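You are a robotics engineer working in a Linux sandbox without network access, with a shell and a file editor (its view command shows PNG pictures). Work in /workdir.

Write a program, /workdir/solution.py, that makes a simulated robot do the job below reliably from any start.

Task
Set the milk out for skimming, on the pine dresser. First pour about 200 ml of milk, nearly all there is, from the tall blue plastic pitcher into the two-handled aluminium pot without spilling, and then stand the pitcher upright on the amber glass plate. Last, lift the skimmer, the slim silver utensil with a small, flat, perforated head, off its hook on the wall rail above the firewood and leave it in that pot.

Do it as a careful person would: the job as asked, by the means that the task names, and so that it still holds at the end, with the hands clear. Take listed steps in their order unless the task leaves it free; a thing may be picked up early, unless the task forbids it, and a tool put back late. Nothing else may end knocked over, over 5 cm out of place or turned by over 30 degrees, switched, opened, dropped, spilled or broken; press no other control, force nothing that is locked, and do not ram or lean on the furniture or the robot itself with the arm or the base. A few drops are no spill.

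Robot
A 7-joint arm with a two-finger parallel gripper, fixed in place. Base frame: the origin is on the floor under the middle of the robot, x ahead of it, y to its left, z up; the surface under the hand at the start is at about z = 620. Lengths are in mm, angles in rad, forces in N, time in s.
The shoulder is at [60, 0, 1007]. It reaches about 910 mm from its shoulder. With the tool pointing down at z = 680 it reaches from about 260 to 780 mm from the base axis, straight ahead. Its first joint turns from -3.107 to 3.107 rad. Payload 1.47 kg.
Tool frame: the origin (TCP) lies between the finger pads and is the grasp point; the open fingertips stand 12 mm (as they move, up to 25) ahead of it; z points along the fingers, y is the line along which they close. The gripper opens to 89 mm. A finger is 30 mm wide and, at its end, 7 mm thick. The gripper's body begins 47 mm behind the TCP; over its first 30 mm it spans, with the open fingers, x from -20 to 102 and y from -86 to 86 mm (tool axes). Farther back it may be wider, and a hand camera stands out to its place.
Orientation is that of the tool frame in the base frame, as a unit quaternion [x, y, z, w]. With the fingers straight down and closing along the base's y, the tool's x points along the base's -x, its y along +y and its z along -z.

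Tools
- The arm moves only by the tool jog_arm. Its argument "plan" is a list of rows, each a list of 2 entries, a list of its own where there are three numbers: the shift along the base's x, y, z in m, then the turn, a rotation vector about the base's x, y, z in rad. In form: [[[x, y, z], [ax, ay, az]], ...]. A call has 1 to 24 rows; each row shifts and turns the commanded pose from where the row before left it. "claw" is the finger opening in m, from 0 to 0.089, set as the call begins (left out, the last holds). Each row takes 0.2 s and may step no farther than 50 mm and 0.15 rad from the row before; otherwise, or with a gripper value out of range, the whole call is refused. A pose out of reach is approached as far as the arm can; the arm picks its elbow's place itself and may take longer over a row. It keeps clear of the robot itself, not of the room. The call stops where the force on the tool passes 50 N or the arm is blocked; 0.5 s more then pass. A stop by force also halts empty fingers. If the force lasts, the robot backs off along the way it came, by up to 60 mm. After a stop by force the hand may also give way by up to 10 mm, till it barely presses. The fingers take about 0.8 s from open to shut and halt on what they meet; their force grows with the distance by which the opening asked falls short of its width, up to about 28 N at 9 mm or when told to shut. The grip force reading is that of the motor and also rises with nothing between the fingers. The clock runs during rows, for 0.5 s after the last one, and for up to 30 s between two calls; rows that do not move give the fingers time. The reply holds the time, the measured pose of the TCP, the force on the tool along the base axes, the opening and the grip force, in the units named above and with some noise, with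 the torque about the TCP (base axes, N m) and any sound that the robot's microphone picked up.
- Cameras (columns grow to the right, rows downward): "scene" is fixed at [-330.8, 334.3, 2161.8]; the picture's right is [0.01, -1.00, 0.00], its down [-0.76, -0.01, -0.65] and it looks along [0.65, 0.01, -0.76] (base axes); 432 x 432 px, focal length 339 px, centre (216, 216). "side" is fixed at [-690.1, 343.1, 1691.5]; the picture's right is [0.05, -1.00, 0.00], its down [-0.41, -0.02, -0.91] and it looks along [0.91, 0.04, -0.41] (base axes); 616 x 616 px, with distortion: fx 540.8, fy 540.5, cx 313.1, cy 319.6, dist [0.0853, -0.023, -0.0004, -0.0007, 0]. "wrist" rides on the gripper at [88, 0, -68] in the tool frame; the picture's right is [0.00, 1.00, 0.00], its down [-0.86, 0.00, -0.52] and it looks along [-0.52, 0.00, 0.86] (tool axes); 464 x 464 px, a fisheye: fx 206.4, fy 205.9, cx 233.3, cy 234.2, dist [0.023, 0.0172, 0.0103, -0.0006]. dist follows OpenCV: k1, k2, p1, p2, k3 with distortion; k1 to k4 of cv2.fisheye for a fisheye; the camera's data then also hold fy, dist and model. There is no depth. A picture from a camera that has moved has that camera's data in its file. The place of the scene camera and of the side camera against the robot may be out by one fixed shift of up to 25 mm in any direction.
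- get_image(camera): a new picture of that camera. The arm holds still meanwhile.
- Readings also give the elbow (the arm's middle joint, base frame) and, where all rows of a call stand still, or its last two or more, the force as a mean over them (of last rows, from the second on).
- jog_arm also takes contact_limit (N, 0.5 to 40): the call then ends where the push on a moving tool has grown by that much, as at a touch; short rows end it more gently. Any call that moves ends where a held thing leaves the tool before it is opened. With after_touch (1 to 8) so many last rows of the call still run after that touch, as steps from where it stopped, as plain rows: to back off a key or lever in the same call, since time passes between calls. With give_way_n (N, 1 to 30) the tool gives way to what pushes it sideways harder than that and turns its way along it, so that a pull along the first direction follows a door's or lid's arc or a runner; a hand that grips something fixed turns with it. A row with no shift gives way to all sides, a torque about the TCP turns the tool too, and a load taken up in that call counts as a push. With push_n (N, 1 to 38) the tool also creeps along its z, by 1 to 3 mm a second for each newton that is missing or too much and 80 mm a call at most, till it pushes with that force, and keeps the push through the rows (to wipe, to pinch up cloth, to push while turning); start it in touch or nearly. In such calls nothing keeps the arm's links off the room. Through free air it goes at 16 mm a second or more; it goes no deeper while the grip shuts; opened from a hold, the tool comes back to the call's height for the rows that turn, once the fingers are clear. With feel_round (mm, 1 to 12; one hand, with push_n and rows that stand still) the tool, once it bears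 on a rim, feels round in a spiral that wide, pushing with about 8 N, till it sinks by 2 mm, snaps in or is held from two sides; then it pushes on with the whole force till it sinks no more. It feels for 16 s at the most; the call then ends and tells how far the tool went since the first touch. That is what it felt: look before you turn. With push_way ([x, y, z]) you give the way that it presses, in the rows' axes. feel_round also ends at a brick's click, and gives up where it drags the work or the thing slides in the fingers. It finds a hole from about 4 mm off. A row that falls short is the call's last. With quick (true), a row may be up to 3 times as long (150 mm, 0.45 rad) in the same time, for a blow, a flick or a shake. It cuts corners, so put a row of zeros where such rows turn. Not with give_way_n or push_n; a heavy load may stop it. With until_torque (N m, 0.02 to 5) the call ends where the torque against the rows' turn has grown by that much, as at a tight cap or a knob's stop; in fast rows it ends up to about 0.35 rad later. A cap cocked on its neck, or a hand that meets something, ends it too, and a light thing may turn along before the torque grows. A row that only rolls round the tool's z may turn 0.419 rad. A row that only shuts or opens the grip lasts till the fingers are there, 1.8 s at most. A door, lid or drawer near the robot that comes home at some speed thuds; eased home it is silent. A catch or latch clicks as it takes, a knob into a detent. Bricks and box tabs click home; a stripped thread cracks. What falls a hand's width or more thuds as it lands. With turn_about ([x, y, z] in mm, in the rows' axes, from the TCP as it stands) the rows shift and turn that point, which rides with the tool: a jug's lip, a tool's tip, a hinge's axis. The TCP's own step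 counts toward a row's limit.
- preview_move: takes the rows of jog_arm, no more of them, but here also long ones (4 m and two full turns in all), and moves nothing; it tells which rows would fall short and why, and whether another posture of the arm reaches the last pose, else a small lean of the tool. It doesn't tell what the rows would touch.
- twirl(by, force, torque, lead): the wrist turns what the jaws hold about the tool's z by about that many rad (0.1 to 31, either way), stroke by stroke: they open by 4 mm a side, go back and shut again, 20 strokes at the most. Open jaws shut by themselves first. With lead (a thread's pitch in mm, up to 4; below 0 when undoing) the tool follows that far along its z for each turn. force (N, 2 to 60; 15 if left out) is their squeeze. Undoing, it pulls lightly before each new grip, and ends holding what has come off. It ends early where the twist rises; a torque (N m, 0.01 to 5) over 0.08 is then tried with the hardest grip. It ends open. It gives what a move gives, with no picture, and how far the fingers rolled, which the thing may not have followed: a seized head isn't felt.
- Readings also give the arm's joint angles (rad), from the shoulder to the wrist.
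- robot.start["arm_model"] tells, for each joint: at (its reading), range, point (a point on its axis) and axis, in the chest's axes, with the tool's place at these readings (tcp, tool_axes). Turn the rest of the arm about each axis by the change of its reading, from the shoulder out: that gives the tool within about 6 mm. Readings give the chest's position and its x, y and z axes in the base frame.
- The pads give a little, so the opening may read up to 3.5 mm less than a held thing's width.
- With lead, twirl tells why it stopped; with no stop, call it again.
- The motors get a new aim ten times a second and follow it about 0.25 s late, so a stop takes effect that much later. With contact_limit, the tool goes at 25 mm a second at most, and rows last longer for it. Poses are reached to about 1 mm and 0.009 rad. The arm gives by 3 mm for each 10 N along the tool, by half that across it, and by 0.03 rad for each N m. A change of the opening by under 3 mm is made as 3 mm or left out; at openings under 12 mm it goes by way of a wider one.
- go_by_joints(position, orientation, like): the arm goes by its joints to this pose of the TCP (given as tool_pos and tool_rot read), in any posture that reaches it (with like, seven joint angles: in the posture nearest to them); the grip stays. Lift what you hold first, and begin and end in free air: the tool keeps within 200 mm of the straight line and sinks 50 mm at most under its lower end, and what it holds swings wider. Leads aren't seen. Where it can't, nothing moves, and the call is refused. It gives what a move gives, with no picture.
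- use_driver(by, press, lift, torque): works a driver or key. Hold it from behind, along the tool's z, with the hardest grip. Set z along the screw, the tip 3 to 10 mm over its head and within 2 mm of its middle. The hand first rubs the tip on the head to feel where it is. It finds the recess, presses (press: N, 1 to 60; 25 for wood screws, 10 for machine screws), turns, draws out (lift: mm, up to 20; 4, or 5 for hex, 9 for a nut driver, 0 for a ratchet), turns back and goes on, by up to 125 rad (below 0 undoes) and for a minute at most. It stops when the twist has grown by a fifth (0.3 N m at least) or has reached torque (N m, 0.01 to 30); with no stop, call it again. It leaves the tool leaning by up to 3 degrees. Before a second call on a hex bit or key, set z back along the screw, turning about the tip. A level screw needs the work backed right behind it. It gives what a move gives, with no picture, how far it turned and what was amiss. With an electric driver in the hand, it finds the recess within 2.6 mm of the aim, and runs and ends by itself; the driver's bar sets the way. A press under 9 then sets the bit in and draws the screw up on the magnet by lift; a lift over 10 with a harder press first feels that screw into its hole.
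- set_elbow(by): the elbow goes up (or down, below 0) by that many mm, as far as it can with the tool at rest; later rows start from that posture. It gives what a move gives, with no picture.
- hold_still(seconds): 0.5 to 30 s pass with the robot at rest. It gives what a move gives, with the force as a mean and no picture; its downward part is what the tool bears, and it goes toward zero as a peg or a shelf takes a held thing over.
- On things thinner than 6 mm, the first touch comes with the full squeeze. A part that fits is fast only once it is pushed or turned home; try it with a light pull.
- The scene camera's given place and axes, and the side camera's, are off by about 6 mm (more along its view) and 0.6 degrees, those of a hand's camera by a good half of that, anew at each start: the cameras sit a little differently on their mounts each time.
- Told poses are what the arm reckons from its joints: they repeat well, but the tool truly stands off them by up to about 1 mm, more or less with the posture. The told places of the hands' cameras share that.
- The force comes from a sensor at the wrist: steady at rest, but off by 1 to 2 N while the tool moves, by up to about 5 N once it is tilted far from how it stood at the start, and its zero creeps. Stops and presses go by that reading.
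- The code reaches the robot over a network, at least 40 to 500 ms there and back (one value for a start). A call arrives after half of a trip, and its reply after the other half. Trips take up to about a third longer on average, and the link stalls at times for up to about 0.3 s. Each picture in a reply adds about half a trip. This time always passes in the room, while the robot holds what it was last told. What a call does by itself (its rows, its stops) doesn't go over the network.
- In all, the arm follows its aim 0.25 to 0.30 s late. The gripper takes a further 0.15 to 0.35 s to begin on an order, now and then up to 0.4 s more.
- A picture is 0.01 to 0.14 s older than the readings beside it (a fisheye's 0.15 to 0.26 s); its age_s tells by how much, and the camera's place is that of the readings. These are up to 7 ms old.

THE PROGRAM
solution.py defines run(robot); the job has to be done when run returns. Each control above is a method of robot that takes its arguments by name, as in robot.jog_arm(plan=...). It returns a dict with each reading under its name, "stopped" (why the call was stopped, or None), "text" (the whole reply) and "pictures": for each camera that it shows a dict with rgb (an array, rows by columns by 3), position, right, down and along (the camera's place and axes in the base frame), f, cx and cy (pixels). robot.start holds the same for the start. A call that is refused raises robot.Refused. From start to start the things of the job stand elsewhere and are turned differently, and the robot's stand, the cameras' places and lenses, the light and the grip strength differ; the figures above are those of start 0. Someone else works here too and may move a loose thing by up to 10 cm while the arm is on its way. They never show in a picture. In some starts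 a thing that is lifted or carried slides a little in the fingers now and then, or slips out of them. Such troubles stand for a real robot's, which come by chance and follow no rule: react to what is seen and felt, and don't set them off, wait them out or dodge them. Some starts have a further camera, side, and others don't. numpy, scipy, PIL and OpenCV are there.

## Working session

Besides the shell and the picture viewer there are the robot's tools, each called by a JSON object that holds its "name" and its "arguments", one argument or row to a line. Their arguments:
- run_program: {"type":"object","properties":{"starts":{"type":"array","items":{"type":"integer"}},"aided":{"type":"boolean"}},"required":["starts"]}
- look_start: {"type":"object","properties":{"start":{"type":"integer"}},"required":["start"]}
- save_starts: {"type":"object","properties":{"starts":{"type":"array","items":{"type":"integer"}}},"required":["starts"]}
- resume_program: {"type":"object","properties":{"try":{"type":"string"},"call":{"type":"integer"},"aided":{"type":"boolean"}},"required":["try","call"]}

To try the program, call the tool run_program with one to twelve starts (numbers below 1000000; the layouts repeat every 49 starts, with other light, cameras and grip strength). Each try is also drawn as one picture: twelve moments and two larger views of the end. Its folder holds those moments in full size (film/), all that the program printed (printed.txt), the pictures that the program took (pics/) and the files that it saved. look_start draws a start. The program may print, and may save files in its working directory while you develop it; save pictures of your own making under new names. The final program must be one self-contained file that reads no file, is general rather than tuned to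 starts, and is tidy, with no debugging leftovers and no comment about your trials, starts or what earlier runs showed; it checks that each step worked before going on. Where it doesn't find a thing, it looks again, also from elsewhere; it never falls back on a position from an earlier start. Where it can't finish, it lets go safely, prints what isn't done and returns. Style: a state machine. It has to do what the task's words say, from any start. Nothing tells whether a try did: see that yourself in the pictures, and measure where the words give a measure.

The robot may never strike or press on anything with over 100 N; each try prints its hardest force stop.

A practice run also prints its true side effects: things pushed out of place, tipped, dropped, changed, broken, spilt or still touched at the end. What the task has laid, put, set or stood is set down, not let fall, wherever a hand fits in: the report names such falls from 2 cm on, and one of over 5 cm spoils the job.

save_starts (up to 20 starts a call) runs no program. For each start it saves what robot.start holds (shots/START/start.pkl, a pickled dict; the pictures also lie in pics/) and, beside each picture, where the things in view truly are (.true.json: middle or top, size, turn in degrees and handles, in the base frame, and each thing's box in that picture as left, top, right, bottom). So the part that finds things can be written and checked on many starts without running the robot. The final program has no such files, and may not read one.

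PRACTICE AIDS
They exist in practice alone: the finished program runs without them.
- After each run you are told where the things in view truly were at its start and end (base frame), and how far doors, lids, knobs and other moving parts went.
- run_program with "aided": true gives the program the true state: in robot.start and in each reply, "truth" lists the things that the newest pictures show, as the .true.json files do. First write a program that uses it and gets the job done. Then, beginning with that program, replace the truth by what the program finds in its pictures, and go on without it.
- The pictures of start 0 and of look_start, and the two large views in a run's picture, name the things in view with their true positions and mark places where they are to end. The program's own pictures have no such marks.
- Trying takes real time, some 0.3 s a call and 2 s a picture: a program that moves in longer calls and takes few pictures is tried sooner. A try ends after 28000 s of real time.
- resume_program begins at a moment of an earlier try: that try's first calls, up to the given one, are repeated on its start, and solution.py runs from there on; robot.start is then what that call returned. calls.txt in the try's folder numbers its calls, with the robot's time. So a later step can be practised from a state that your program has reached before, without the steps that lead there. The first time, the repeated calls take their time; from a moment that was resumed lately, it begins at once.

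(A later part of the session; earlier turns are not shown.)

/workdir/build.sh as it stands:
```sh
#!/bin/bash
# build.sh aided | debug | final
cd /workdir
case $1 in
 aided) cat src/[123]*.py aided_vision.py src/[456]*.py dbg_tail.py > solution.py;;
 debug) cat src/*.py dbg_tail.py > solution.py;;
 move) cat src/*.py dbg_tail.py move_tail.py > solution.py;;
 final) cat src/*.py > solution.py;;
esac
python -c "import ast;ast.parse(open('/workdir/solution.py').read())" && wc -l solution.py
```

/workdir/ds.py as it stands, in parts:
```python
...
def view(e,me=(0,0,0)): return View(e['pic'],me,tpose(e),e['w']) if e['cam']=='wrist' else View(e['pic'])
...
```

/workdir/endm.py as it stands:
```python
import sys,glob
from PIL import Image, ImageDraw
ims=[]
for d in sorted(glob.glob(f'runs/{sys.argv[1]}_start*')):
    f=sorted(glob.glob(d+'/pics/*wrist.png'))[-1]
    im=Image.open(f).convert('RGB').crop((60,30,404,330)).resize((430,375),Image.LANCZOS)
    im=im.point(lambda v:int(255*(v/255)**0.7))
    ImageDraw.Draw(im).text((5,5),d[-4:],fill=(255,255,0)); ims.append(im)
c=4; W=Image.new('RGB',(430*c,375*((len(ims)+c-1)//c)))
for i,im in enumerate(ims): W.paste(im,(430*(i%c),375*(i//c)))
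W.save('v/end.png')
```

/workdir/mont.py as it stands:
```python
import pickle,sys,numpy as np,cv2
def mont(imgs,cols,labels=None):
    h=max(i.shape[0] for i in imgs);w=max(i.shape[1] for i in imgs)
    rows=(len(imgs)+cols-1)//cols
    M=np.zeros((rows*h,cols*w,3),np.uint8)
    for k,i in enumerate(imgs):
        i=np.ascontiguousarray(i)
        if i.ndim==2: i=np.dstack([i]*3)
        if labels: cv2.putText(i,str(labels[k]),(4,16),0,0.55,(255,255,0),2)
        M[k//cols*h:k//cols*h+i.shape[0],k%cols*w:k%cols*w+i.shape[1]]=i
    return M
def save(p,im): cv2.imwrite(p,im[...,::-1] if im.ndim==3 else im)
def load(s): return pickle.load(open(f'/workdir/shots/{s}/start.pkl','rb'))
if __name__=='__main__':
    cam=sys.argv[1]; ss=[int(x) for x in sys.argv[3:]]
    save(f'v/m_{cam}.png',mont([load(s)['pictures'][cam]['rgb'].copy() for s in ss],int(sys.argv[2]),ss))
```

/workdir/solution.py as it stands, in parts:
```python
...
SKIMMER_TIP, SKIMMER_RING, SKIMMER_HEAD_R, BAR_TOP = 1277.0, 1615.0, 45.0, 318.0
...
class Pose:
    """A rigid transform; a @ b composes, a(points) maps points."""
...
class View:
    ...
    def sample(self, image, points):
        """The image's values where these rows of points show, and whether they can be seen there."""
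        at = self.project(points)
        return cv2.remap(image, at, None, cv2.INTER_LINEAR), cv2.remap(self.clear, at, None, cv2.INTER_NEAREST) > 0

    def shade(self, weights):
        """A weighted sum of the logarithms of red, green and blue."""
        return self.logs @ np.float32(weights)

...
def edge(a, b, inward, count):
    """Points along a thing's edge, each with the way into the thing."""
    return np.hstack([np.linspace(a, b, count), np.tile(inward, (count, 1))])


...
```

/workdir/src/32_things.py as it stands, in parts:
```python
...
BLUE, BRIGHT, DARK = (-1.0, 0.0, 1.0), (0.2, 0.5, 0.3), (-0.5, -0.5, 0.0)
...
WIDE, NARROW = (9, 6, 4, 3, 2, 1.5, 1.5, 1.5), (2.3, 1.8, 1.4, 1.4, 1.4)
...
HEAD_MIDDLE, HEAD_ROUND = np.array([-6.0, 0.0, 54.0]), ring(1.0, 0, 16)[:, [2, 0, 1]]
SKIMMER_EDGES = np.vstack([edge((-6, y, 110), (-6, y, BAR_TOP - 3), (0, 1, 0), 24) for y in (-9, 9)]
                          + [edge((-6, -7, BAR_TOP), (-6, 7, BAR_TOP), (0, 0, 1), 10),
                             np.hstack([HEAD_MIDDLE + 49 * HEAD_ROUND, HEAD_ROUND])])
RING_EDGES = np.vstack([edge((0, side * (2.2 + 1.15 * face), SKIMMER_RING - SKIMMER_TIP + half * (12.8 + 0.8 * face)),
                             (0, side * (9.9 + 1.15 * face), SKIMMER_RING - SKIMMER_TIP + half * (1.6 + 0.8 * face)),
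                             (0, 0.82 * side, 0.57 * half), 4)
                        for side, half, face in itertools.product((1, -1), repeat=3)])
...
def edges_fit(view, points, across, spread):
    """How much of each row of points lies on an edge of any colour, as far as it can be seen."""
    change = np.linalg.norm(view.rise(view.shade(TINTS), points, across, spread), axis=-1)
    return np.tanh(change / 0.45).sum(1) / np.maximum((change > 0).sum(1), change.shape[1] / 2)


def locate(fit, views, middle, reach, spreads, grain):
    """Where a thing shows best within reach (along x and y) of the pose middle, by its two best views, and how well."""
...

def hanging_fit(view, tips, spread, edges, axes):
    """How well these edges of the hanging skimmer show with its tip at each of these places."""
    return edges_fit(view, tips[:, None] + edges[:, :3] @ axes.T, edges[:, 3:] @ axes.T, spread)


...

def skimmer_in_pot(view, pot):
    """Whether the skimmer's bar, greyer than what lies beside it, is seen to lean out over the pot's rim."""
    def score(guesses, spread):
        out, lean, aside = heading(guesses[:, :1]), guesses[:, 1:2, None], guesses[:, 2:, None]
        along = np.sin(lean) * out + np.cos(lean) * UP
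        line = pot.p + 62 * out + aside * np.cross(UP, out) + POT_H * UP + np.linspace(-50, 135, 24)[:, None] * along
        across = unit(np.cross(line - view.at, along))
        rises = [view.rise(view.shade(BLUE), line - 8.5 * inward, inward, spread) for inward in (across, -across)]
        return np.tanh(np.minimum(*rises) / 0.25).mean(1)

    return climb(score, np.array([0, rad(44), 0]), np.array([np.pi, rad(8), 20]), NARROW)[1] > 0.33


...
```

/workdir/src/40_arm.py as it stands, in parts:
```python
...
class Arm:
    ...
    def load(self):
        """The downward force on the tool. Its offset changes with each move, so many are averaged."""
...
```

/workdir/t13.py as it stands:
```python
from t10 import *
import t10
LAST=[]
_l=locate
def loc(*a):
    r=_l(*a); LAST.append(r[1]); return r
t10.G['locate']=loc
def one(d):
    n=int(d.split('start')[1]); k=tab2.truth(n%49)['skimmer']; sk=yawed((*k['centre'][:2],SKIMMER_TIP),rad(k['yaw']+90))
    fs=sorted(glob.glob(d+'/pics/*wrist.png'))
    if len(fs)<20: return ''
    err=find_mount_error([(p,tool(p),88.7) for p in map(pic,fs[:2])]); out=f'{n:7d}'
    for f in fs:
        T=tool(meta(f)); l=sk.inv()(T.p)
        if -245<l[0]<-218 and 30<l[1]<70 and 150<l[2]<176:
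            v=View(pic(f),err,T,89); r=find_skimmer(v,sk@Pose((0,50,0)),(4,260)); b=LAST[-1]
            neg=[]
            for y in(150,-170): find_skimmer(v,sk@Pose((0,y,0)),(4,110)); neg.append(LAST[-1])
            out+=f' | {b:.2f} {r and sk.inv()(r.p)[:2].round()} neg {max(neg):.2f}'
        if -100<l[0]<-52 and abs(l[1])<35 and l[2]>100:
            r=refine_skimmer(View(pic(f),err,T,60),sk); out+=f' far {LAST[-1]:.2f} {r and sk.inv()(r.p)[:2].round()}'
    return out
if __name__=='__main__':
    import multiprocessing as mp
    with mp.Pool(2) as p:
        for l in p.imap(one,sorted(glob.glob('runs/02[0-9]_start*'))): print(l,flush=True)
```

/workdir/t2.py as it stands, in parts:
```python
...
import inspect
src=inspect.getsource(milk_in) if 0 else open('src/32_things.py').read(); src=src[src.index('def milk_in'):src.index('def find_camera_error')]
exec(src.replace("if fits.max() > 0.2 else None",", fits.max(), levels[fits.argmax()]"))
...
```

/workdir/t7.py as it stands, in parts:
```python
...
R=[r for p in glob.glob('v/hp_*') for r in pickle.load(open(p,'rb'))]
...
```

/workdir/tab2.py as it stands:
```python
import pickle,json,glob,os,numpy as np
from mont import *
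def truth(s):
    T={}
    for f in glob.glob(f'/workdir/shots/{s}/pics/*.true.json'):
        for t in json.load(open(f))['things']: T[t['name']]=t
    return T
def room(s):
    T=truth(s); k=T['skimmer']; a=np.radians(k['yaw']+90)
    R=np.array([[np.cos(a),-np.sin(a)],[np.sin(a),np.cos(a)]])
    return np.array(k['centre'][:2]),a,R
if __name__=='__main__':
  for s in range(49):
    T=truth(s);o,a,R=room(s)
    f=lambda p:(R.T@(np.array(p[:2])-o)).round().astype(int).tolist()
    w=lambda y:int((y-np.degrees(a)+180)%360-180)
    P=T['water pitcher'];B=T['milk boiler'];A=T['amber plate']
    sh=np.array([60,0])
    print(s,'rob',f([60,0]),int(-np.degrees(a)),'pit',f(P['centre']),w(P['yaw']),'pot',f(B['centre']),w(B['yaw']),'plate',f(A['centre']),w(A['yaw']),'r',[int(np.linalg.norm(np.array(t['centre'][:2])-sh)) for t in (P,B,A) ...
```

View /workdir/v/a.png

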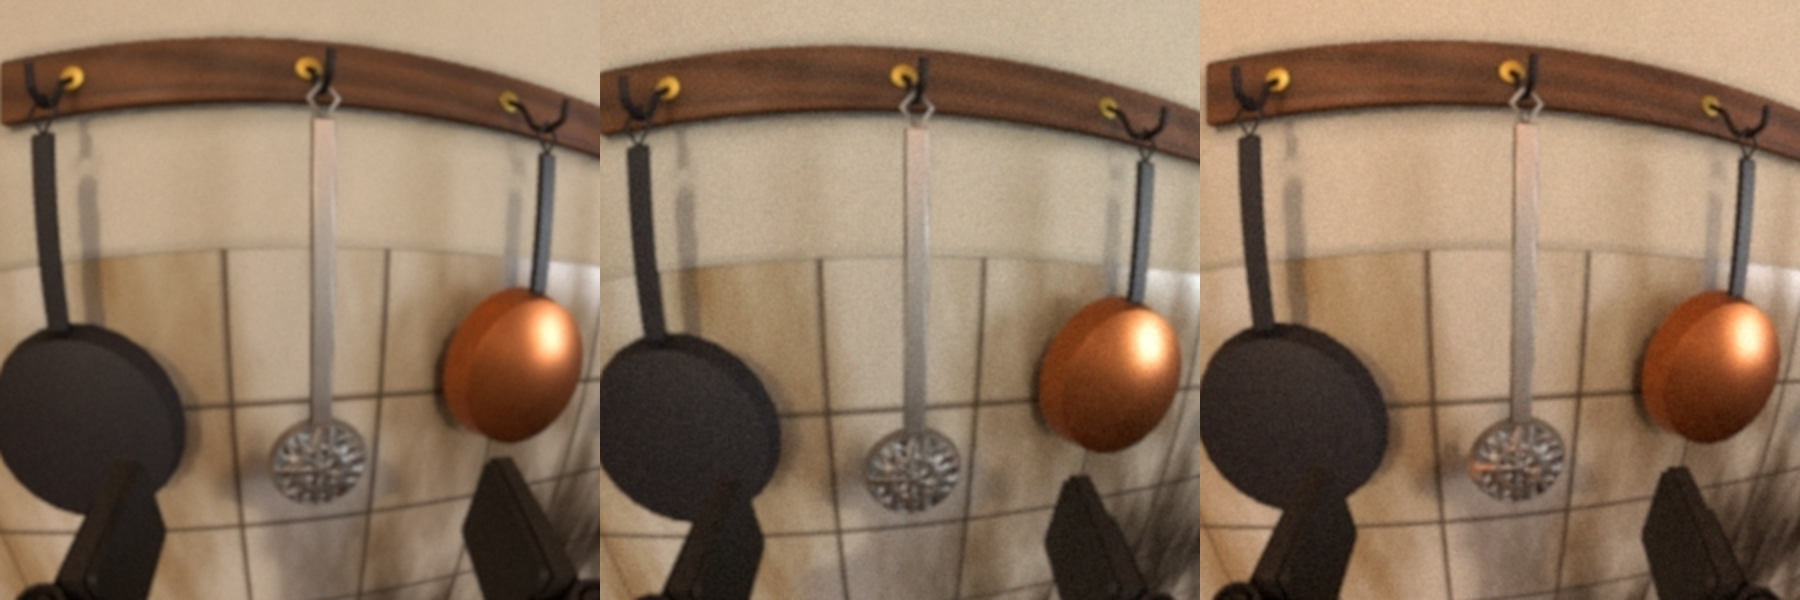

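```bash
cd /workdir && python - <<'EOF'
p='src/32_things.py'; s=open(p).read()
old=s[s.index('def hanging_fit('):s.index('def skimmer_in_pot(')]
new='''def hanging_fit(view, tips, spread, axes, parts=(SKIMMER_EDGES, RING_EDGES)):
    """How well these parts of the hanging skimmer's outline show with its tip at each of these places."""
    return sum(edges_fit(view, tips[:, None] + edges[:, :3] @ axes.T, edges[:, 3:] @ axes.T, spread) for edges in parts)


def find_skimmer(view, middle, reach):
    """The hanging skimmer's pose, or None; its small grey head full of holes tells it from its neighbours."""
    grain = cv2.blur(np.abs(cv2.Laplacian(view.shade(BRIGHT), -1, ksize=3)), (3, 3)) * view.clear
    grey, on_head, beside_head = view.shade(BLUE), (18, 28, 38), (66,)

    def value(image, tips, radii, percentile=50):
        circles = HEAD_MIDDLE + np.vstack([r * HEAD_ROUND for r in radii])
        return np.percentile(view.sample(image, tips[:, None] + circles @ middle.R.T)[0], percentile, axis=1)

    def fit(view, tips, spread):
        inside, outside = value(grain, tips, on_head, 25), value(grain, tips, beside_head)
        return (hanging_fit(view, tips, spread, middle.R, (SKIMMER_EDGES, RING_EDGES, HEAD_EDGES))
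                + 2 * (inside - outside) / (inside + outside + 0.1)
                + np.minimum(0, value(grey, tips, on_head) - value(grey, tips, beside_head)))

    tip, best = locate(fit, [view], middle, reach, WIDE[2:], 10)
    return Pose(tip, middle.R) if best > 1.45 else None


def refine_skimmer(view, skimmer):
    """The hanging skimmer's pose near this one as it is seen from close by, or None."""
    tip, best = locate(partial(hanging_fit, axes=skimmer.R), [view], skimmer, (14, 14), WIDE[2:], 10)
    return Pose(tip, skimmer.R) if best > 0.7 else None


'''
s=s.replace(old,new)
old=s[s.index('SKIMMER_EDGES = '):s.index('RING_EDGES = ')]
new='''HEAD_EDGES = np.hstack([HEAD_MIDDLE + 49 * HEAD_ROUND, HEAD_ROUND])
SKIMMER_EDGES = np.vstack([edge((-6, y, 110), (-6, y, BAR_TOP - 3), (0, 1, 0), 24) for y in (-9, 9)]
                          + [edge((-6, -7, BAR_TOP), (-6, 7, BAR_TOP), (0, 0, 1), 10), HEAD_EDGES])
'''
s=s.replace(old,new); open(p,'w').write(s)
EOF
sed -i "s#'runs/02\[0-9\]_start\*'))#'runs/02[0-9]_start*')+glob.glob('runs/016_start112'))#" t13.py; timeout 560 python t13.py; ./build.sh final; awk 'length>120' solution.py
```

```text
    112 far 1.12 [0. 2.]
    164 | 2.51 [1. 3.] neg 0.80 far 1.18 [4. 2.]
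    166 | 2.61 [1. 1.] neg 1.09 far 1.35 [ 3. -0.]
    169 | 2.36 [ 1. -1.] neg 0.86 far 1.06 [1. 1.]
    172 | 2.36 [-4.  2.] neg 1.06 far 1.21 [7. 3.]
    174 | 2.35 [2. 2.] neg 0.85 far 1.23 [4. 0.]
    176 | 2.31 [ 1. -2.] neg 1.02 far 1.18 [ 4. -0.]
    177 | 2.21 [4. 2.] neg 0.84 far 1.19 [2. 2.]
    179 | 2.62 [3. 2.] neg 0.98 far 1.26 [-0.  1.]
    180 | 2.34 [3. 2.] neg 0.93 far 1.26 [ 8. -1.]
    182 | 2.56 [ 4. -2.] neg 0.92 far 1.17 [-1. -1.]
    185 | 2.19 [4. 3.] neg 0.81 far 1.18 [2. 3.]
    187 | 2.67 [4. 4.] neg 0.95 far 1.23 [1. 3.]
   2009 | 2.58 [-2.  2.] neg 1.03 far 1.22 [3. 1.]
   2012 | 2.29 [ 0. -4.] neg 1.25 far 1.26 [2. 0.]
   2021 | 2.07 [ 3. -0.] neg 1.01 far 1.15 [4. 2.]
   2026 | 2.54 [1. 1.] neg 0.99 far 1.25 [14. -1.]
   2036 | 2.65 [4. 3.] neg 0.97 far 1.32 [4. 2.]
   2044 | 2.54 [4. 2.] neg 0.92 far 1.06 [2. 1.]
   2451 | 2.13 [3. 2.] neg 0.82 far 1.17 [4. 1.]
   2455 | 2.28 [2. 1.] neg 0.77 far 1.18 [12.  2.]
   2456 | 2.22 [2. 1.] neg 0.98 far 1.26 [4. 1.]
   2460 | 2.31 [ 2. -1.] neg 0.92 far 1.22 [ 2. -0.]
   2463 | 2.08 [4. 0.] neg 0.79 far 1.20 [4. 1.]
   2469 | 2.11 [0. 0.] neg 0.99 far 1.28 [3. 1.]
   2472 | 2.43 [4. 2.] neg 0.75 far 0.94 [4. 1.]
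   2476 | 2.37 [4. 1.] neg 0.99 far 1.26 [ 3. -0.]
   2481 | 2.29 [4. 3.] neg 0.88 far 1.31 [3. 2.]
   2487 | 1.84 [-2. -4.] neg 0.96 far 1.24 [0. 1.]
   2490 far 1.38 [4. 2.]
   2497 | 2.44 [-0.  2.] neg 0.88 far 1.27 [4. 0.]
 490002 | 2.39 [4. 2.] neg 0.99 far 1.22 [3. 1.]
 490004 | 2.78 [2. 0.] neg 0.86 far 1.37 [1. 1.]
 490007 | 2.69 [4. 2.] neg 0.74 far 1.44 [6. 2.]
 490008 | 2.25 [ 2. -1.] neg 0.89 far 1.19 [4. 1.]
 490009 far 1.13 [10.  0.] | 2.30 [-2.  0.] neg 0.95 far 1.14 [ 6. -1.]
 490011 | 2.41 [3. 2.] neg 0.89 far 1.21 [3. 1.]
 490014 | 2.38 [ 3. -1.] neg 0.90 far 1.20 [1. 1.]
 490015 | 2.57 [-0.  3.] neg 1.06 far 1.18 [8. 2.]
 490016 | 2.38 [-1.  1.] neg 1.12 far 1.28 [ 4. -0.]
 490018 | 2.66 [2. 1.] neg 1.11 far 1.38 [9. 3.]
 490020 | 2.45 [3. 2.] neg 0.82 far 1.19 [5. 0.]
 490021 | 2.84 [2. 1.] neg 1.04 far 1.48 [5. 1.]
1575 solution.py
```

```bash
cd /workdir && cp solution.py final_v3.py && timeout 200 python mock.py plain 22 | cut -c1-200
```

```text
22 rim 6 pour 0 asid 3 hand 7 plat 1 [J1.5] skim 4 pot 0 L34 w105 v3 q0.7 7s p50 ml197 
```

{"name": "run_program", "arguments": {
  "starts": [735023,735024,735025,735028,735029,735030,735032,735033,735034,735036,735038,735039],
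  "aided": false
}}

```text
start 735023: the program ran to its end; ended at 353 s after 193 calls; force stops 0; side effects: none; picture: runs/024_start735023/film.png
truly, at the start (base frame, mm): water pitcher middle [381.0, 360.0, 935.0], turned 130.0 degrees; milk boiler middle [422.0, 155.0, 930.0], turned -172.0 degrees; amber plate middle [643.0, 441.0, 877.0], turned -100.0 degrees; skimmer middle [676.0, -430.0, 1453.0], turned -90.0 degrees; enamel mug middle [644.0, 183.0, 1239.0], turned -90.0 degrees; enamel mug middle [644.0, 348.0, 1239.0], turned -91.0 degrees; preserve jar middle [644.0, 179.0, 1575.0], turned -92.0 degrees; preserve jar middle [643.0, 293.0, 1550.0], turned -96.0 degrees; iron skillet middle [676.0, -230.0, 1454.0], turned -90.0 degrees
truly, at the end (base frame, mm): water pitcher middle [627.0, 444.0, 939.0], turned 179.0 degrees; milk boiler middle [422.0, 155.0, 930.0], turned -172.0 degrees; amber plate middle [643.0, 441.0, 877.0], turned -100.0 degrees; skimmer middle [421.0, 217.0, 992.0], turned -5.0 degrees; enamel mug middle [644.0, 183.0, 1239.0], turned -90.0 degrees; enamel mug middle [644.0, 348.0, 1239.0], turned -91.0 degrees; preserve jar middle [644.0, 179.0, 1575.0], turned -92.0 degrees; preserve jar middle [643.0, 293.0, 1550.0], turned -96.0 degrees
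truly, parts that move: dresser top drawer slides from 0 (shut) to 304 (open) mm: 0 at the start, 0 to 0 on the way, 0 at the end
of 220 ml, 199 are poured by the tilt and 191 by weight
done (about 195 ml poured)

start 735024: the program ran to its end; ended at 399 s after 212 calls; force stops 0; side effects: none; picture: runs/024_start735024/film.png
truly, at the start (base frame, mm): water pitcher middle [643.0, 127.0, 935.0], turned -160.0 degrees; milk boiler middle [565.0, -56.0, 930.0], turned -43.0 degrees; amber plate middle [861.0, -36.0, 877.0], turned 144.0 degrees; skimmer middle [244.0, -711.0, 1453.0], turned -135.0 degrees; enamel mug middle [655.0, -255.0, 1239.0], turned -135.0 degrees; enamel mug middle [772.0, -138.0, 1239.0], turned -136.0 degrees
truly, at the end (base frame, mm): water pitcher middle [852.0, -23.0, 939.0], turned 136.0 degrees; milk boiler middle [565.0, -56.0, 930.0], turned -43.0 degrees; amber plate middle [861.0, -36.0, 877.0], turned 144.0 degrees; skimmer middle [611.0, -14.0, 992.0], turned -51.0 degrees; enamel mug middle [655.0, -255.0, 1239.0], turned -135.0 degrees; enamel mug middle [772.0, -138.0, 1239.0], turned -136.0 degrees; enamel mug middle [892.0, -21.0, 1239.0], turned -135.0 degrees; preserve jar middle [733.0, -177.0, 1550.0], turned -141.0 degrees; preserve jar middle [653.0, -258.0, 1575.0], turned -137.0 degrees; preserve jar middle [817.0, -93.0, 1550.0], turned -147.0 degrees
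truly, parts that move: dresser top drawer slides from 0 (shut) to 304 (open) mm: 0 at the start, 0 to 0 on the way, 0 at the end
of 220 ml, 192 are poured by the tilt and 200 by weight
the pitcher has slid in the fingers by up to 39 mm
stand_on_plate: no clear way to the plate
done (about 196 ml poured)

start 735025: the program ran to its end; ended at 442 s after 285 calls; force stops 0; side effects: none; picture: runs/024_start735025/film.png
truly, at the start (base frame, mm): water pitcher middle [399.0, 532.0, 935.0], turned -27.0 degrees; milk boiler middle [389.0, 287.0, 930.0], turned -82.0 degrees; amber plate middle [634.0, 450.0, 877.0], turned 85.0 degrees; skimmer middle [676.0, -430.0, 1453.0], turned -90.0 degrees; enamel mug middle [644.0, 183.0, 1239.0], turned -90.0 degrees; iron skillet middle [676.0, -230.0, 1454.0], turned -90.0 degrees
truly, at the end (base frame, mm): water pitcher middle [619.0, 454.0, 939.0], turned 165.0 degrees; milk boiler middle [389.0, 287.0, 930.0], turned -82.0 degrees; amber plate middle [634.0, 450.0, 877.0], turned 85.0 degrees; skimmer middle [372.0, 346.0, 992.0], turned 20.0 degrees; enamel mug middle [644.0, 183.0, 1239.0], turned -90.0 degrees; enamel mug middle [644.0, 348.0, 1239.0], turned -91.0 degrees; enamel mug middle [646.0, 515.0, 1239.0], turned -90.0 degrees; preserve jar middle [643.0, 293.0, 1550.0], turned -96.0 degrees; preserve jar middle [644.0, 179.0, 1575.0], turned -92.0 degrees; preserve jar middle [644.0, 412.0, 1550.0], turned -102.0 degrees
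truly, parts that move: dresser top drawer slides from 0 (shut) to 304 (open) mm: 0 at the start, 0 to 0 on the way, 0 at the end
the pitcher has slid in the fingers by up to 11 mm
of 225 ml, 200 are poured by the tilt and 202 by weight
the pitcher has slid in the fingers by up to 13 mm
the pitcher has slid in the fingers by up to 43 mm
stand_on_plate: the pitcher is about to slip out
the pitcher has slid in the fingers by up to 44 mm
stand_on_plate: the arm was stopped: stopped in row 2: the held thing left the tool; the commanded pose is now the measured one
done (about 201 ml poured)

start 735028: the program ran to its end; ended at 384 s after 242 calls; force stops 0; side effects: none; picture: runs/024_start735028/film.png
truly, at the start (base frame, mm): water pitcher middle [670.0, 148.0, 935.0], turned -40.0 degrees; milk boiler middle [525.0, -41.0, 930.0], turned 43.0 degrees; amber plate middle [790.0, -87.0, 877.0], turned -55.0 degrees; skimmer middle [244.0, -711.0, 1453.0], turned -135.0 degrees; enamel mug middle [655.0, -255.0, 1239.0], turned -135.0 degrees; enamel mug middle [772.0, -138.0, 1239.0], turned -136.0 degrees
truly, at the end (base frame, mm): water pitcher middle [777.0, -70.0, 939.0], turned 119.0 degrees; milk boiler middle [525.0, -41.0, 930.0], turned 43.0 degrees; amber plate middle [790.0, -87.0, 877.0], turned -55.0 degrees; skimmer middle [554.0, 13.0, 992.0], turned -31.0 degrees; enamel mug middle [655.0, -255.0, 1239.0], turned -135.0 degrees; enamel mug middle [772.0, -138.0, 1239.0], turned -136.0 degrees; preserve jar middle [733.0, -177.0, 1550.0], turned -141.0 degrees; enamel mug middle [892.0, -21.0, 1239.0], turned -135.0 degrees; preserve jar middle [653.0, -258.0, 1575.0], turned -137.0 degrees; preserve jar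 middle [817.0, -93.0, 1550.0], turned -147.0 degrees
truly, parts that move: dresser top drawer slides from 0 (shut) to 304 (open) mm: 0 at the start, 0 to 0 on the way, 0 at the end
of 216 ml, 193 are poured by the tilt and 210 by weight
set_aside: no clear way to set the pitcher aside
the pitcher has slid in the fingers by up to 27 mm
the skimmer has slid in the fingers by up to 13 mm
done (about 202 ml poured)

start 735029: the program ran to its end; ended at 328 s after 192 calls; force stops 0; side effects: none; picture: runs/024_start735029/film.png
truly, at the start (base frame, mm): water pitcher middle [387.0, 485.0, 935.0], turned 87.0 degrees; milk boiler middle [525.0, 253.0, 930.0], turned -140.0 degrees; amber plate middle [567.0, 520.0, 877.0], turned 90.0 degrees; skimmer middle [676.0, -380.0, 1453.0], turned -90.0 degrees; iron skillet middle [676.0, -180.0, 1454.0], turned -90.0 degrees; enamel mug middle [644.0, 233.0, 1239.0], turned -90.0 degrees
truly, at the end (base frame, mm): water pitcher middle [550.0, 520.0, 939.0], turned -179.0 degrees; milk boiler middle [525.0, 253.0, 930.0], turned -140.0 degrees; amber plate middle [567.0, 520.0, 877.0], turned 90.0 degrees; skimmer middle [494.0, 307.0, 992.0], turned 27.0 degrees; enamel mug middle [644.0, 233.0, 1239.0], turned -90.0 degrees; enamel mug middle [644.0, 398.0, 1239.0], turned -91.0 degrees; preserve jar middle [643.0, 343.0, 1550.0], turned -96.0 degrees; preserve jar middle [644.0, 229.0, 1575.0], turned -92.0 degrees; enamel mug middle [646.0, 565.0, 1239.0], turned -90.0 degrees; preserve jar middle [644.0, 462.0, 1550.0], turned -102.0 degrees
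truly, parts that move: dresser top drawer slides from 0 (shut) to 304 (open) mm: 0 at the start, 0 to 0 on the way, 0 at the end
of 221 ml, 201 are poured by the tilt and 193 by weight
done (about 197 ml poured)

start 735030: the program ran to its end; ended at 363 s after 183 calls; force stops 0; side effects: none; picture: runs/024_start735030/film.png
truly, at the start (base frame, mm): water pitcher middle [350.0, 445.0, 935.0], turned 165.0 degrees; milk boiler middle [416.0, 200.0, 930.0], turned 81.0 degrees; amber plate middle [633.0, 470.0, 877.0], turned 90.0 degrees; skimmer middle [676.0, -430.0, 1453.0], turned -90.0 degrees; enamel mug middle [644.0, 183.0, 1239.0], turned -90.0 degrees; iron skillet middle [676.0, -230.0, 1454.0], turned -90.0 degrees
truly, at the end (base frame, mm): water pitcher middle [619.0, 473.0, 939.0], turned 165.0 degrees; milk boiler middle [416.0, 200.0, 930.0], turned 81.0 degrees; amber plate middle [633.0, 470.0, 877.0], turned 90.0 degrees; skimmer middle [399.0, 260.0, 992.0], turned 11.0 degrees; enamel mug middle [644.0, 183.0, 1239.0], turned -90.0 degrees; enamel mug middle [644.0, 348.0, 1239.0], turned -91.0 degrees; preserve jar middle [643.0, 293.0, 1550.0], turned -96.0 degrees; preserve jar middle [644.0, 179.0, 1575.0], turned -92.0 degrees; enamel mug middle [646.0, 515.0, 1239.0], turned -90.0 degrees
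truly, parts that move: dresser top drawer slides from 0 (shut) to 304 (open) mm: 0 at the start, 0 to 0 on the way, 0 at the end
of 217 ml, 200 are poured by the tilt and 208 by weight
done (about 204 ml poured)

start 735032: the program ran to its end; ended at 304 s after 198 calls; force stops 0; side effects: none; picture: runs/024_start735032/film.png
truly, at the start (base frame, mm): water pitcher middle [377.0, 416.0, 935.0], turned 0.0 degrees; milk boiler middle [432.0, 179.0, 930.0], turned -34.0 degrees; amber plate middle [616.0, 477.0, 877.0], turned 156.0 degrees; skimmer middle [676.0, -430.0, 1453.0], turned -90.0 degrees; enamel mug middle [644.0, 183.0, 1239.0], turned -90.0 degrees; enamel mug middle [644.0, 348.0, 1239.0], turned -91.0 degrees
truly, at the end (base frame, mm): water pitcher middle [601.0, 472.0, 939.0], turned -165.0 degrees; milk boiler middle [432.0, 179.0, 930.0], turned -34.0 degrees; amber plate middle [616.0, 477.0, 877.0], turned 156.0 degrees; skimmer middle [417.0, 238.0, 992.0], turned 11.0 degrees; enamel mug middle [644.0, 183.0, 1239.0], turned -90.0 degrees; enamel mug middle [644.0, 348.0, 1239.0], turned -91.0 degrees; preserve jar middle [644.0, 179.0, 1575.0], turned -92.0 degrees; preserve jar middle [643.0, 293.0, 1550.0], turned -96.0 degrees; enamel mug middle [646.0, 515.0, 1239.0], turned -90.0 degrees
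truly, parts that move: dresser top drawer slides from 0 (shut) to 304 (open) mm: 0 at the start, 0 to 0 on the way, 0 at the end
of 221 ml, 198 are poured by the tilt and 194 by weight
done (about 196 ml poured)

start 735033: the program ran to its end; ended at 348 s after 203 calls; force stops 0; side effects: none; picture: runs/024_start735033/film.png
truly, at the start (base frame, mm): water pitcher middle [332.0, 519.0, 935.0], turned 57.0 degrees; milk boiler middle [365.0, 213.0, 930.0], turned 75.0 degrees; amber plate middle [604.0, 502.0, 877.0], turned 175.0 degrees; skimmer middle [676.0, -430.0, 1453.0], turned -90.0 degrees; enamel mug middle [644.0, 183.0, 1239.0], turned -90.0 degrees; iron skillet middle [676.0, -230.0, 1454.0], turned -90.0 degrees
truly, at the end (base frame, mm): water pitcher middle [586.0, 509.0, 939.0], turned 164.0 degrees; milk boiler middle [365.0, 213.0, 930.0], turned 75.0 degrees; amber plate middle [604.0, 502.0, 877.0], turned 175.0 degrees; skimmer middle [350.0, 273.0, 993.0], turned 14.0 degrees; enamel mug middle [644.0, 183.0, 1239.0], turned -90.0 degrees; enamel mug middle [644.0, 348.0, 1239.0], turned -91.0 degrees; preserve jar middle [643.0, 293.0, 1550.0], turned -96.0 degrees; preserve jar middle [644.0, 179.0, 1575.0], turned -92.0 degrees
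truly, parts that move: dresser top drawer slides from 0 (shut) to 304 (open) mm: 0 at the start, 0 to 0 on the way, 0 at the end
of 218 ml, 199 are poured by the tilt and 196 by weight
done (about 198 ml poured)

start 735034: the program ran to its end; ended at 371 s after 190 calls; force stops 0; side effects: none; picture: runs/024_start735034/film.png
truly, at the start (base frame, mm): water pitcher middle [682.0, 196.0, 935.0], turned 107.0 degrees; milk boiler middle [511.0, -6.0, 930.0], turned -161.0 degrees; amber plate middle [795.0, -102.0, 877.0], turned -62.0 degrees; skimmer middle [244.0, -711.0, 1453.0], turned -135.0 degrees; enamel mug middle [655.0, -255.0, 1239.0], turned -135.0 degrees; enamel mug middle [772.0, -138.0, 1239.0], turned -136.0 degrees
truly, at the end (base frame, mm): water pitcher middle [788.0, -83.0, 939.0], turned 119.0 degrees; milk boiler middle [511.0, -7.0, 930.0], turned -161.0 degrees; amber plate middle [795.0, -102.0, 877.0], turned -62.0 degrees; skimmer middle [529.0, 53.0, 992.0], turned -24.0 degrees; enamel mug middle [655.0, -255.0, 1239.0], turned -135.0 degrees; enamel mug middle [772.0, -138.0, 1239.0], turned -136.0 degrees; preserve jar middle [733.0, -177.0, 1550.0], turned -141.0 degrees; enamel mug middle [892.0, -21.0, 1239.0], turned -135.0 degrees; preserve jar middle [653.0, -258.0, 1575.0], turned -137.0 degrees
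truly, parts that move: dresser top drawer slides from 0 (shut) to 304 (open) mm: 0 at the start, 0 to 0 on the way, 0 at the end
of 218 ml, 202 are poured by the tilt and 213 by weight
done (about 207 ml poured)

start 735036: the program ran to its end; ended at 360 s after 199 calls; force stops 0; side effects: none; picture: runs/024_start735036/film.png
truly, at the start (base frame, mm): water pitcher middle [639.0, 167.0, 935.0], turned -29.0 degrees; milk boiler middle [440.0, -88.0, 930.0], turned -54.0 degrees; amber plate middle [812.0, -30.0, 877.0], turned -45.0 degrees; skimmer middle [209.0, -747.0, 1453.0], turned -135.0 degrees; enamel mug middle [737.0, -173.0, 1239.0], turned -136.0 degrees; enamel mug middle [620.0, -291.0, 1239.0], turned -135.0 degrees
truly, at the end (base frame, mm): water pitcher middle [799.0, -17.0, 939.0], turned 136.0 degrees; milk boiler middle [440.0, -88.0, 930.0], turned -54.0 degrees; amber plate middle [812.0, -30.0, 877.0], turned -45.0 degrees; skimmer middle [472.0, -35.0, 992.0], turned -35.0 degrees; enamel mug middle [620.0, -291.0, 1239.0], turned -135.0 degrees; enamel mug middle [737.0, -173.0, 1239.0], turned -136.0 degrees; preserve jar middle [698.0, -212.0, 1550.0], turned -141.0 degrees; preserve jar middle [618.0, -294.0, 1575.0], turned -137.0 degrees
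truly, parts that move: dresser top drawer slides from 0 (shut) to 304 (open) mm: 0 at the start, 0 to 0 on the way, 0 at the end
of 218 ml, 200 are poured by the tilt and 201 by weight
done (about 200 ml poured)

start 735038: the program ran to its end; ended at 483 s after 290 calls; force stops 0; side effects: none; picture: runs/024_start735038/film.png
truly, at the start (base frame, mm): water pitcher middle [347.0, 554.0, 935.0], turned -176.0 degrees; milk boiler middle [397.0, 331.0, 930.0], turned 4.0 degrees; amber plate middle [574.0, 543.0, 877.0], turned -176.0 degrees; skimmer middle [676.0, -330.0, 1453.0], turned -90.0 degrees; iron skillet middle [676.0, -130.0, 1454.0], turned -90.0 degrees; enamel mug middle [644.0, 283.0, 1239.0], turned -90.0 degrees
truly, at the end (base frame, mm): water pitcher middle [556.0, 539.0, 939.0], turned -164.0 degrees; milk boiler middle [397.0, 331.0, 930.0], turned 4.0 degrees; amber plate middle [574.0, 543.0, 877.0], turned -176.0 degrees; skimmer middle [382.0, 391.0, 992.0], turned 18.0 degrees; enamel mug middle [644.0, 283.0, 1239.0], turned -90.0 degrees; enamel mug middle [644.0, 448.0, 1239.0], turned -91.0 degrees; preserve jar middle [643.0, 393.0, 1550.0], turned -96.0 degrees; preserve jar middle [644.0, 279.0, 1575.0], turned -92.0 degrees; enamel mug middle [646.0, 615.0, 1239.0], turned -90.0 degrees; preserve jar middle [644.0, 512.0, 1550.0], turned -102.0 degrees
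truly, parts that move: dresser top drawer slides from 0 (shut) to 304 (open) mm: 0 at the start, 0 to 0 on the way, 0 at the end
bring_to_pot: no clear way to pour
of 222 ml, 203 are poured by the tilt and 188 by weight
the pitcher has slid in the fingers by up to 17 mm
set_aside: the pitcher is about to slip out
the pitcher has slid in the fingers by up to 44 mm
stand_on_plate: the pitcher is about to slip out
the pitcher has slid in the fingers by up to 12 mm
the skimmer has slid in the fingers by up to 15 mm
the skimmer has slid in the fingers by up to 16 mm
done (about 195 ml poured)

start 735039: the program ran to its end; ended at 373 s after 191 calls; force stops 0; side effects: none; picture: runs/024_start735039/film.png
truly, at the start (base frame, mm): water pitcher middle [666.0, 133.0, 935.0], turned -64.0 degrees; milk boiler middle [530.0, -197.0, 930.0], turned -13.0 degrees; amber plate middle [817.0, -31.0, 877.0], turned 45.0 degrees; skimmer middle [209.0, -747.0, 1453.0], turned -135.0 degrees; enamel mug middle [737.0, -173.0, 1239.0], turned -136.0 degrees; enamel mug middle [620.0, -291.0, 1239.0], turned -135.0 degrees; enamel mug middle [856.0, -57.0, 1239.0], turned -135.0 degrees
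truly, at the end (base frame, mm): water pitcher middle [798.0, -25.0, 939.0], turned 164.0 degrees; milk boiler middle [530.0, -196.0, 930.0], turned -14.0 degrees; amber plate middle [817.0, -31.0, 877.0], turned 45.0 degrees; skimmer middle [539.0, -133.0, 995.0], turned 172.0 degrees; enamel mug middle [620.0, -291.0, 1239.0], turned -135.0 degrees; enamel mug middle [737.0, -173.0, 1239.0], turned -136.0 degrees; preserve jar middle [698.0, -212.0, 1550.0], turned -141.0 degrees; preserve jar middle [618.0, -294.0, 1575.0], turned -137.0 degrees; enamel mug middle [856.0, -57.0, 1239.0], turned -135.0 degrees; preserve jar middle [782.0, -128.0, 1550.0], turned -147.0 degrees
truly, parts that move: dresser top drawer slides from 0 (shut) to 304 (open) mm: 0 at the start, 0 to 0 on the way, 0 at the end
of 220 ml, 189 are poured by the tilt and 213 by weight
done (about 201 ml poured)
```

```bash
cd /workdir; python endm.py 024; d=runs/024_start735025; ls $d/pics/*wrist.png | sed 's#.*/##; s/_wrist.png//' | tr '\n' ' '; python - <<'EOF'
import glob,json
from PIL import Image, ImageDraw
fs=sorted(glob.glob('/workdir/runs/024_start735025/pics/*wrist.png'))
fs=[f for f in fs if 165<int(f[-13:-10])<262]
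W=Image.new('RGB',(260*7,260*((len(fs)+6)//7)))
for i,f in enumerate(fs):
    im=Image.open(f).convert('RGB').resize((260,260),Image.LANCZOS).point(lambda v:int(255*(v/255)**0.7)); ImageDraw.Draw(im).text((2,2),f[-13:-10]+' z%.0f'%json.load(open(f[:-4]+'.json'))['position'][2],fill=(255,255,0)); W.paste(im,(260*(i%7),260*(i//7)))
W.save('/workdir/v/a.png')
EOF
```

```text
000 004 008 012 015 021 024 031 034 038 041 046 050 055 060 064 067 090 120 124 127 130 134 137 140 144 147 150 154 157 165 169 172 178 181 183 191 195 198 201 205 210 213 220 224 227 230 234 238 241 244 248 251 254 257 260 263 267 269 275 279 286 289 292 296 301 304 307 310 314 325 
```

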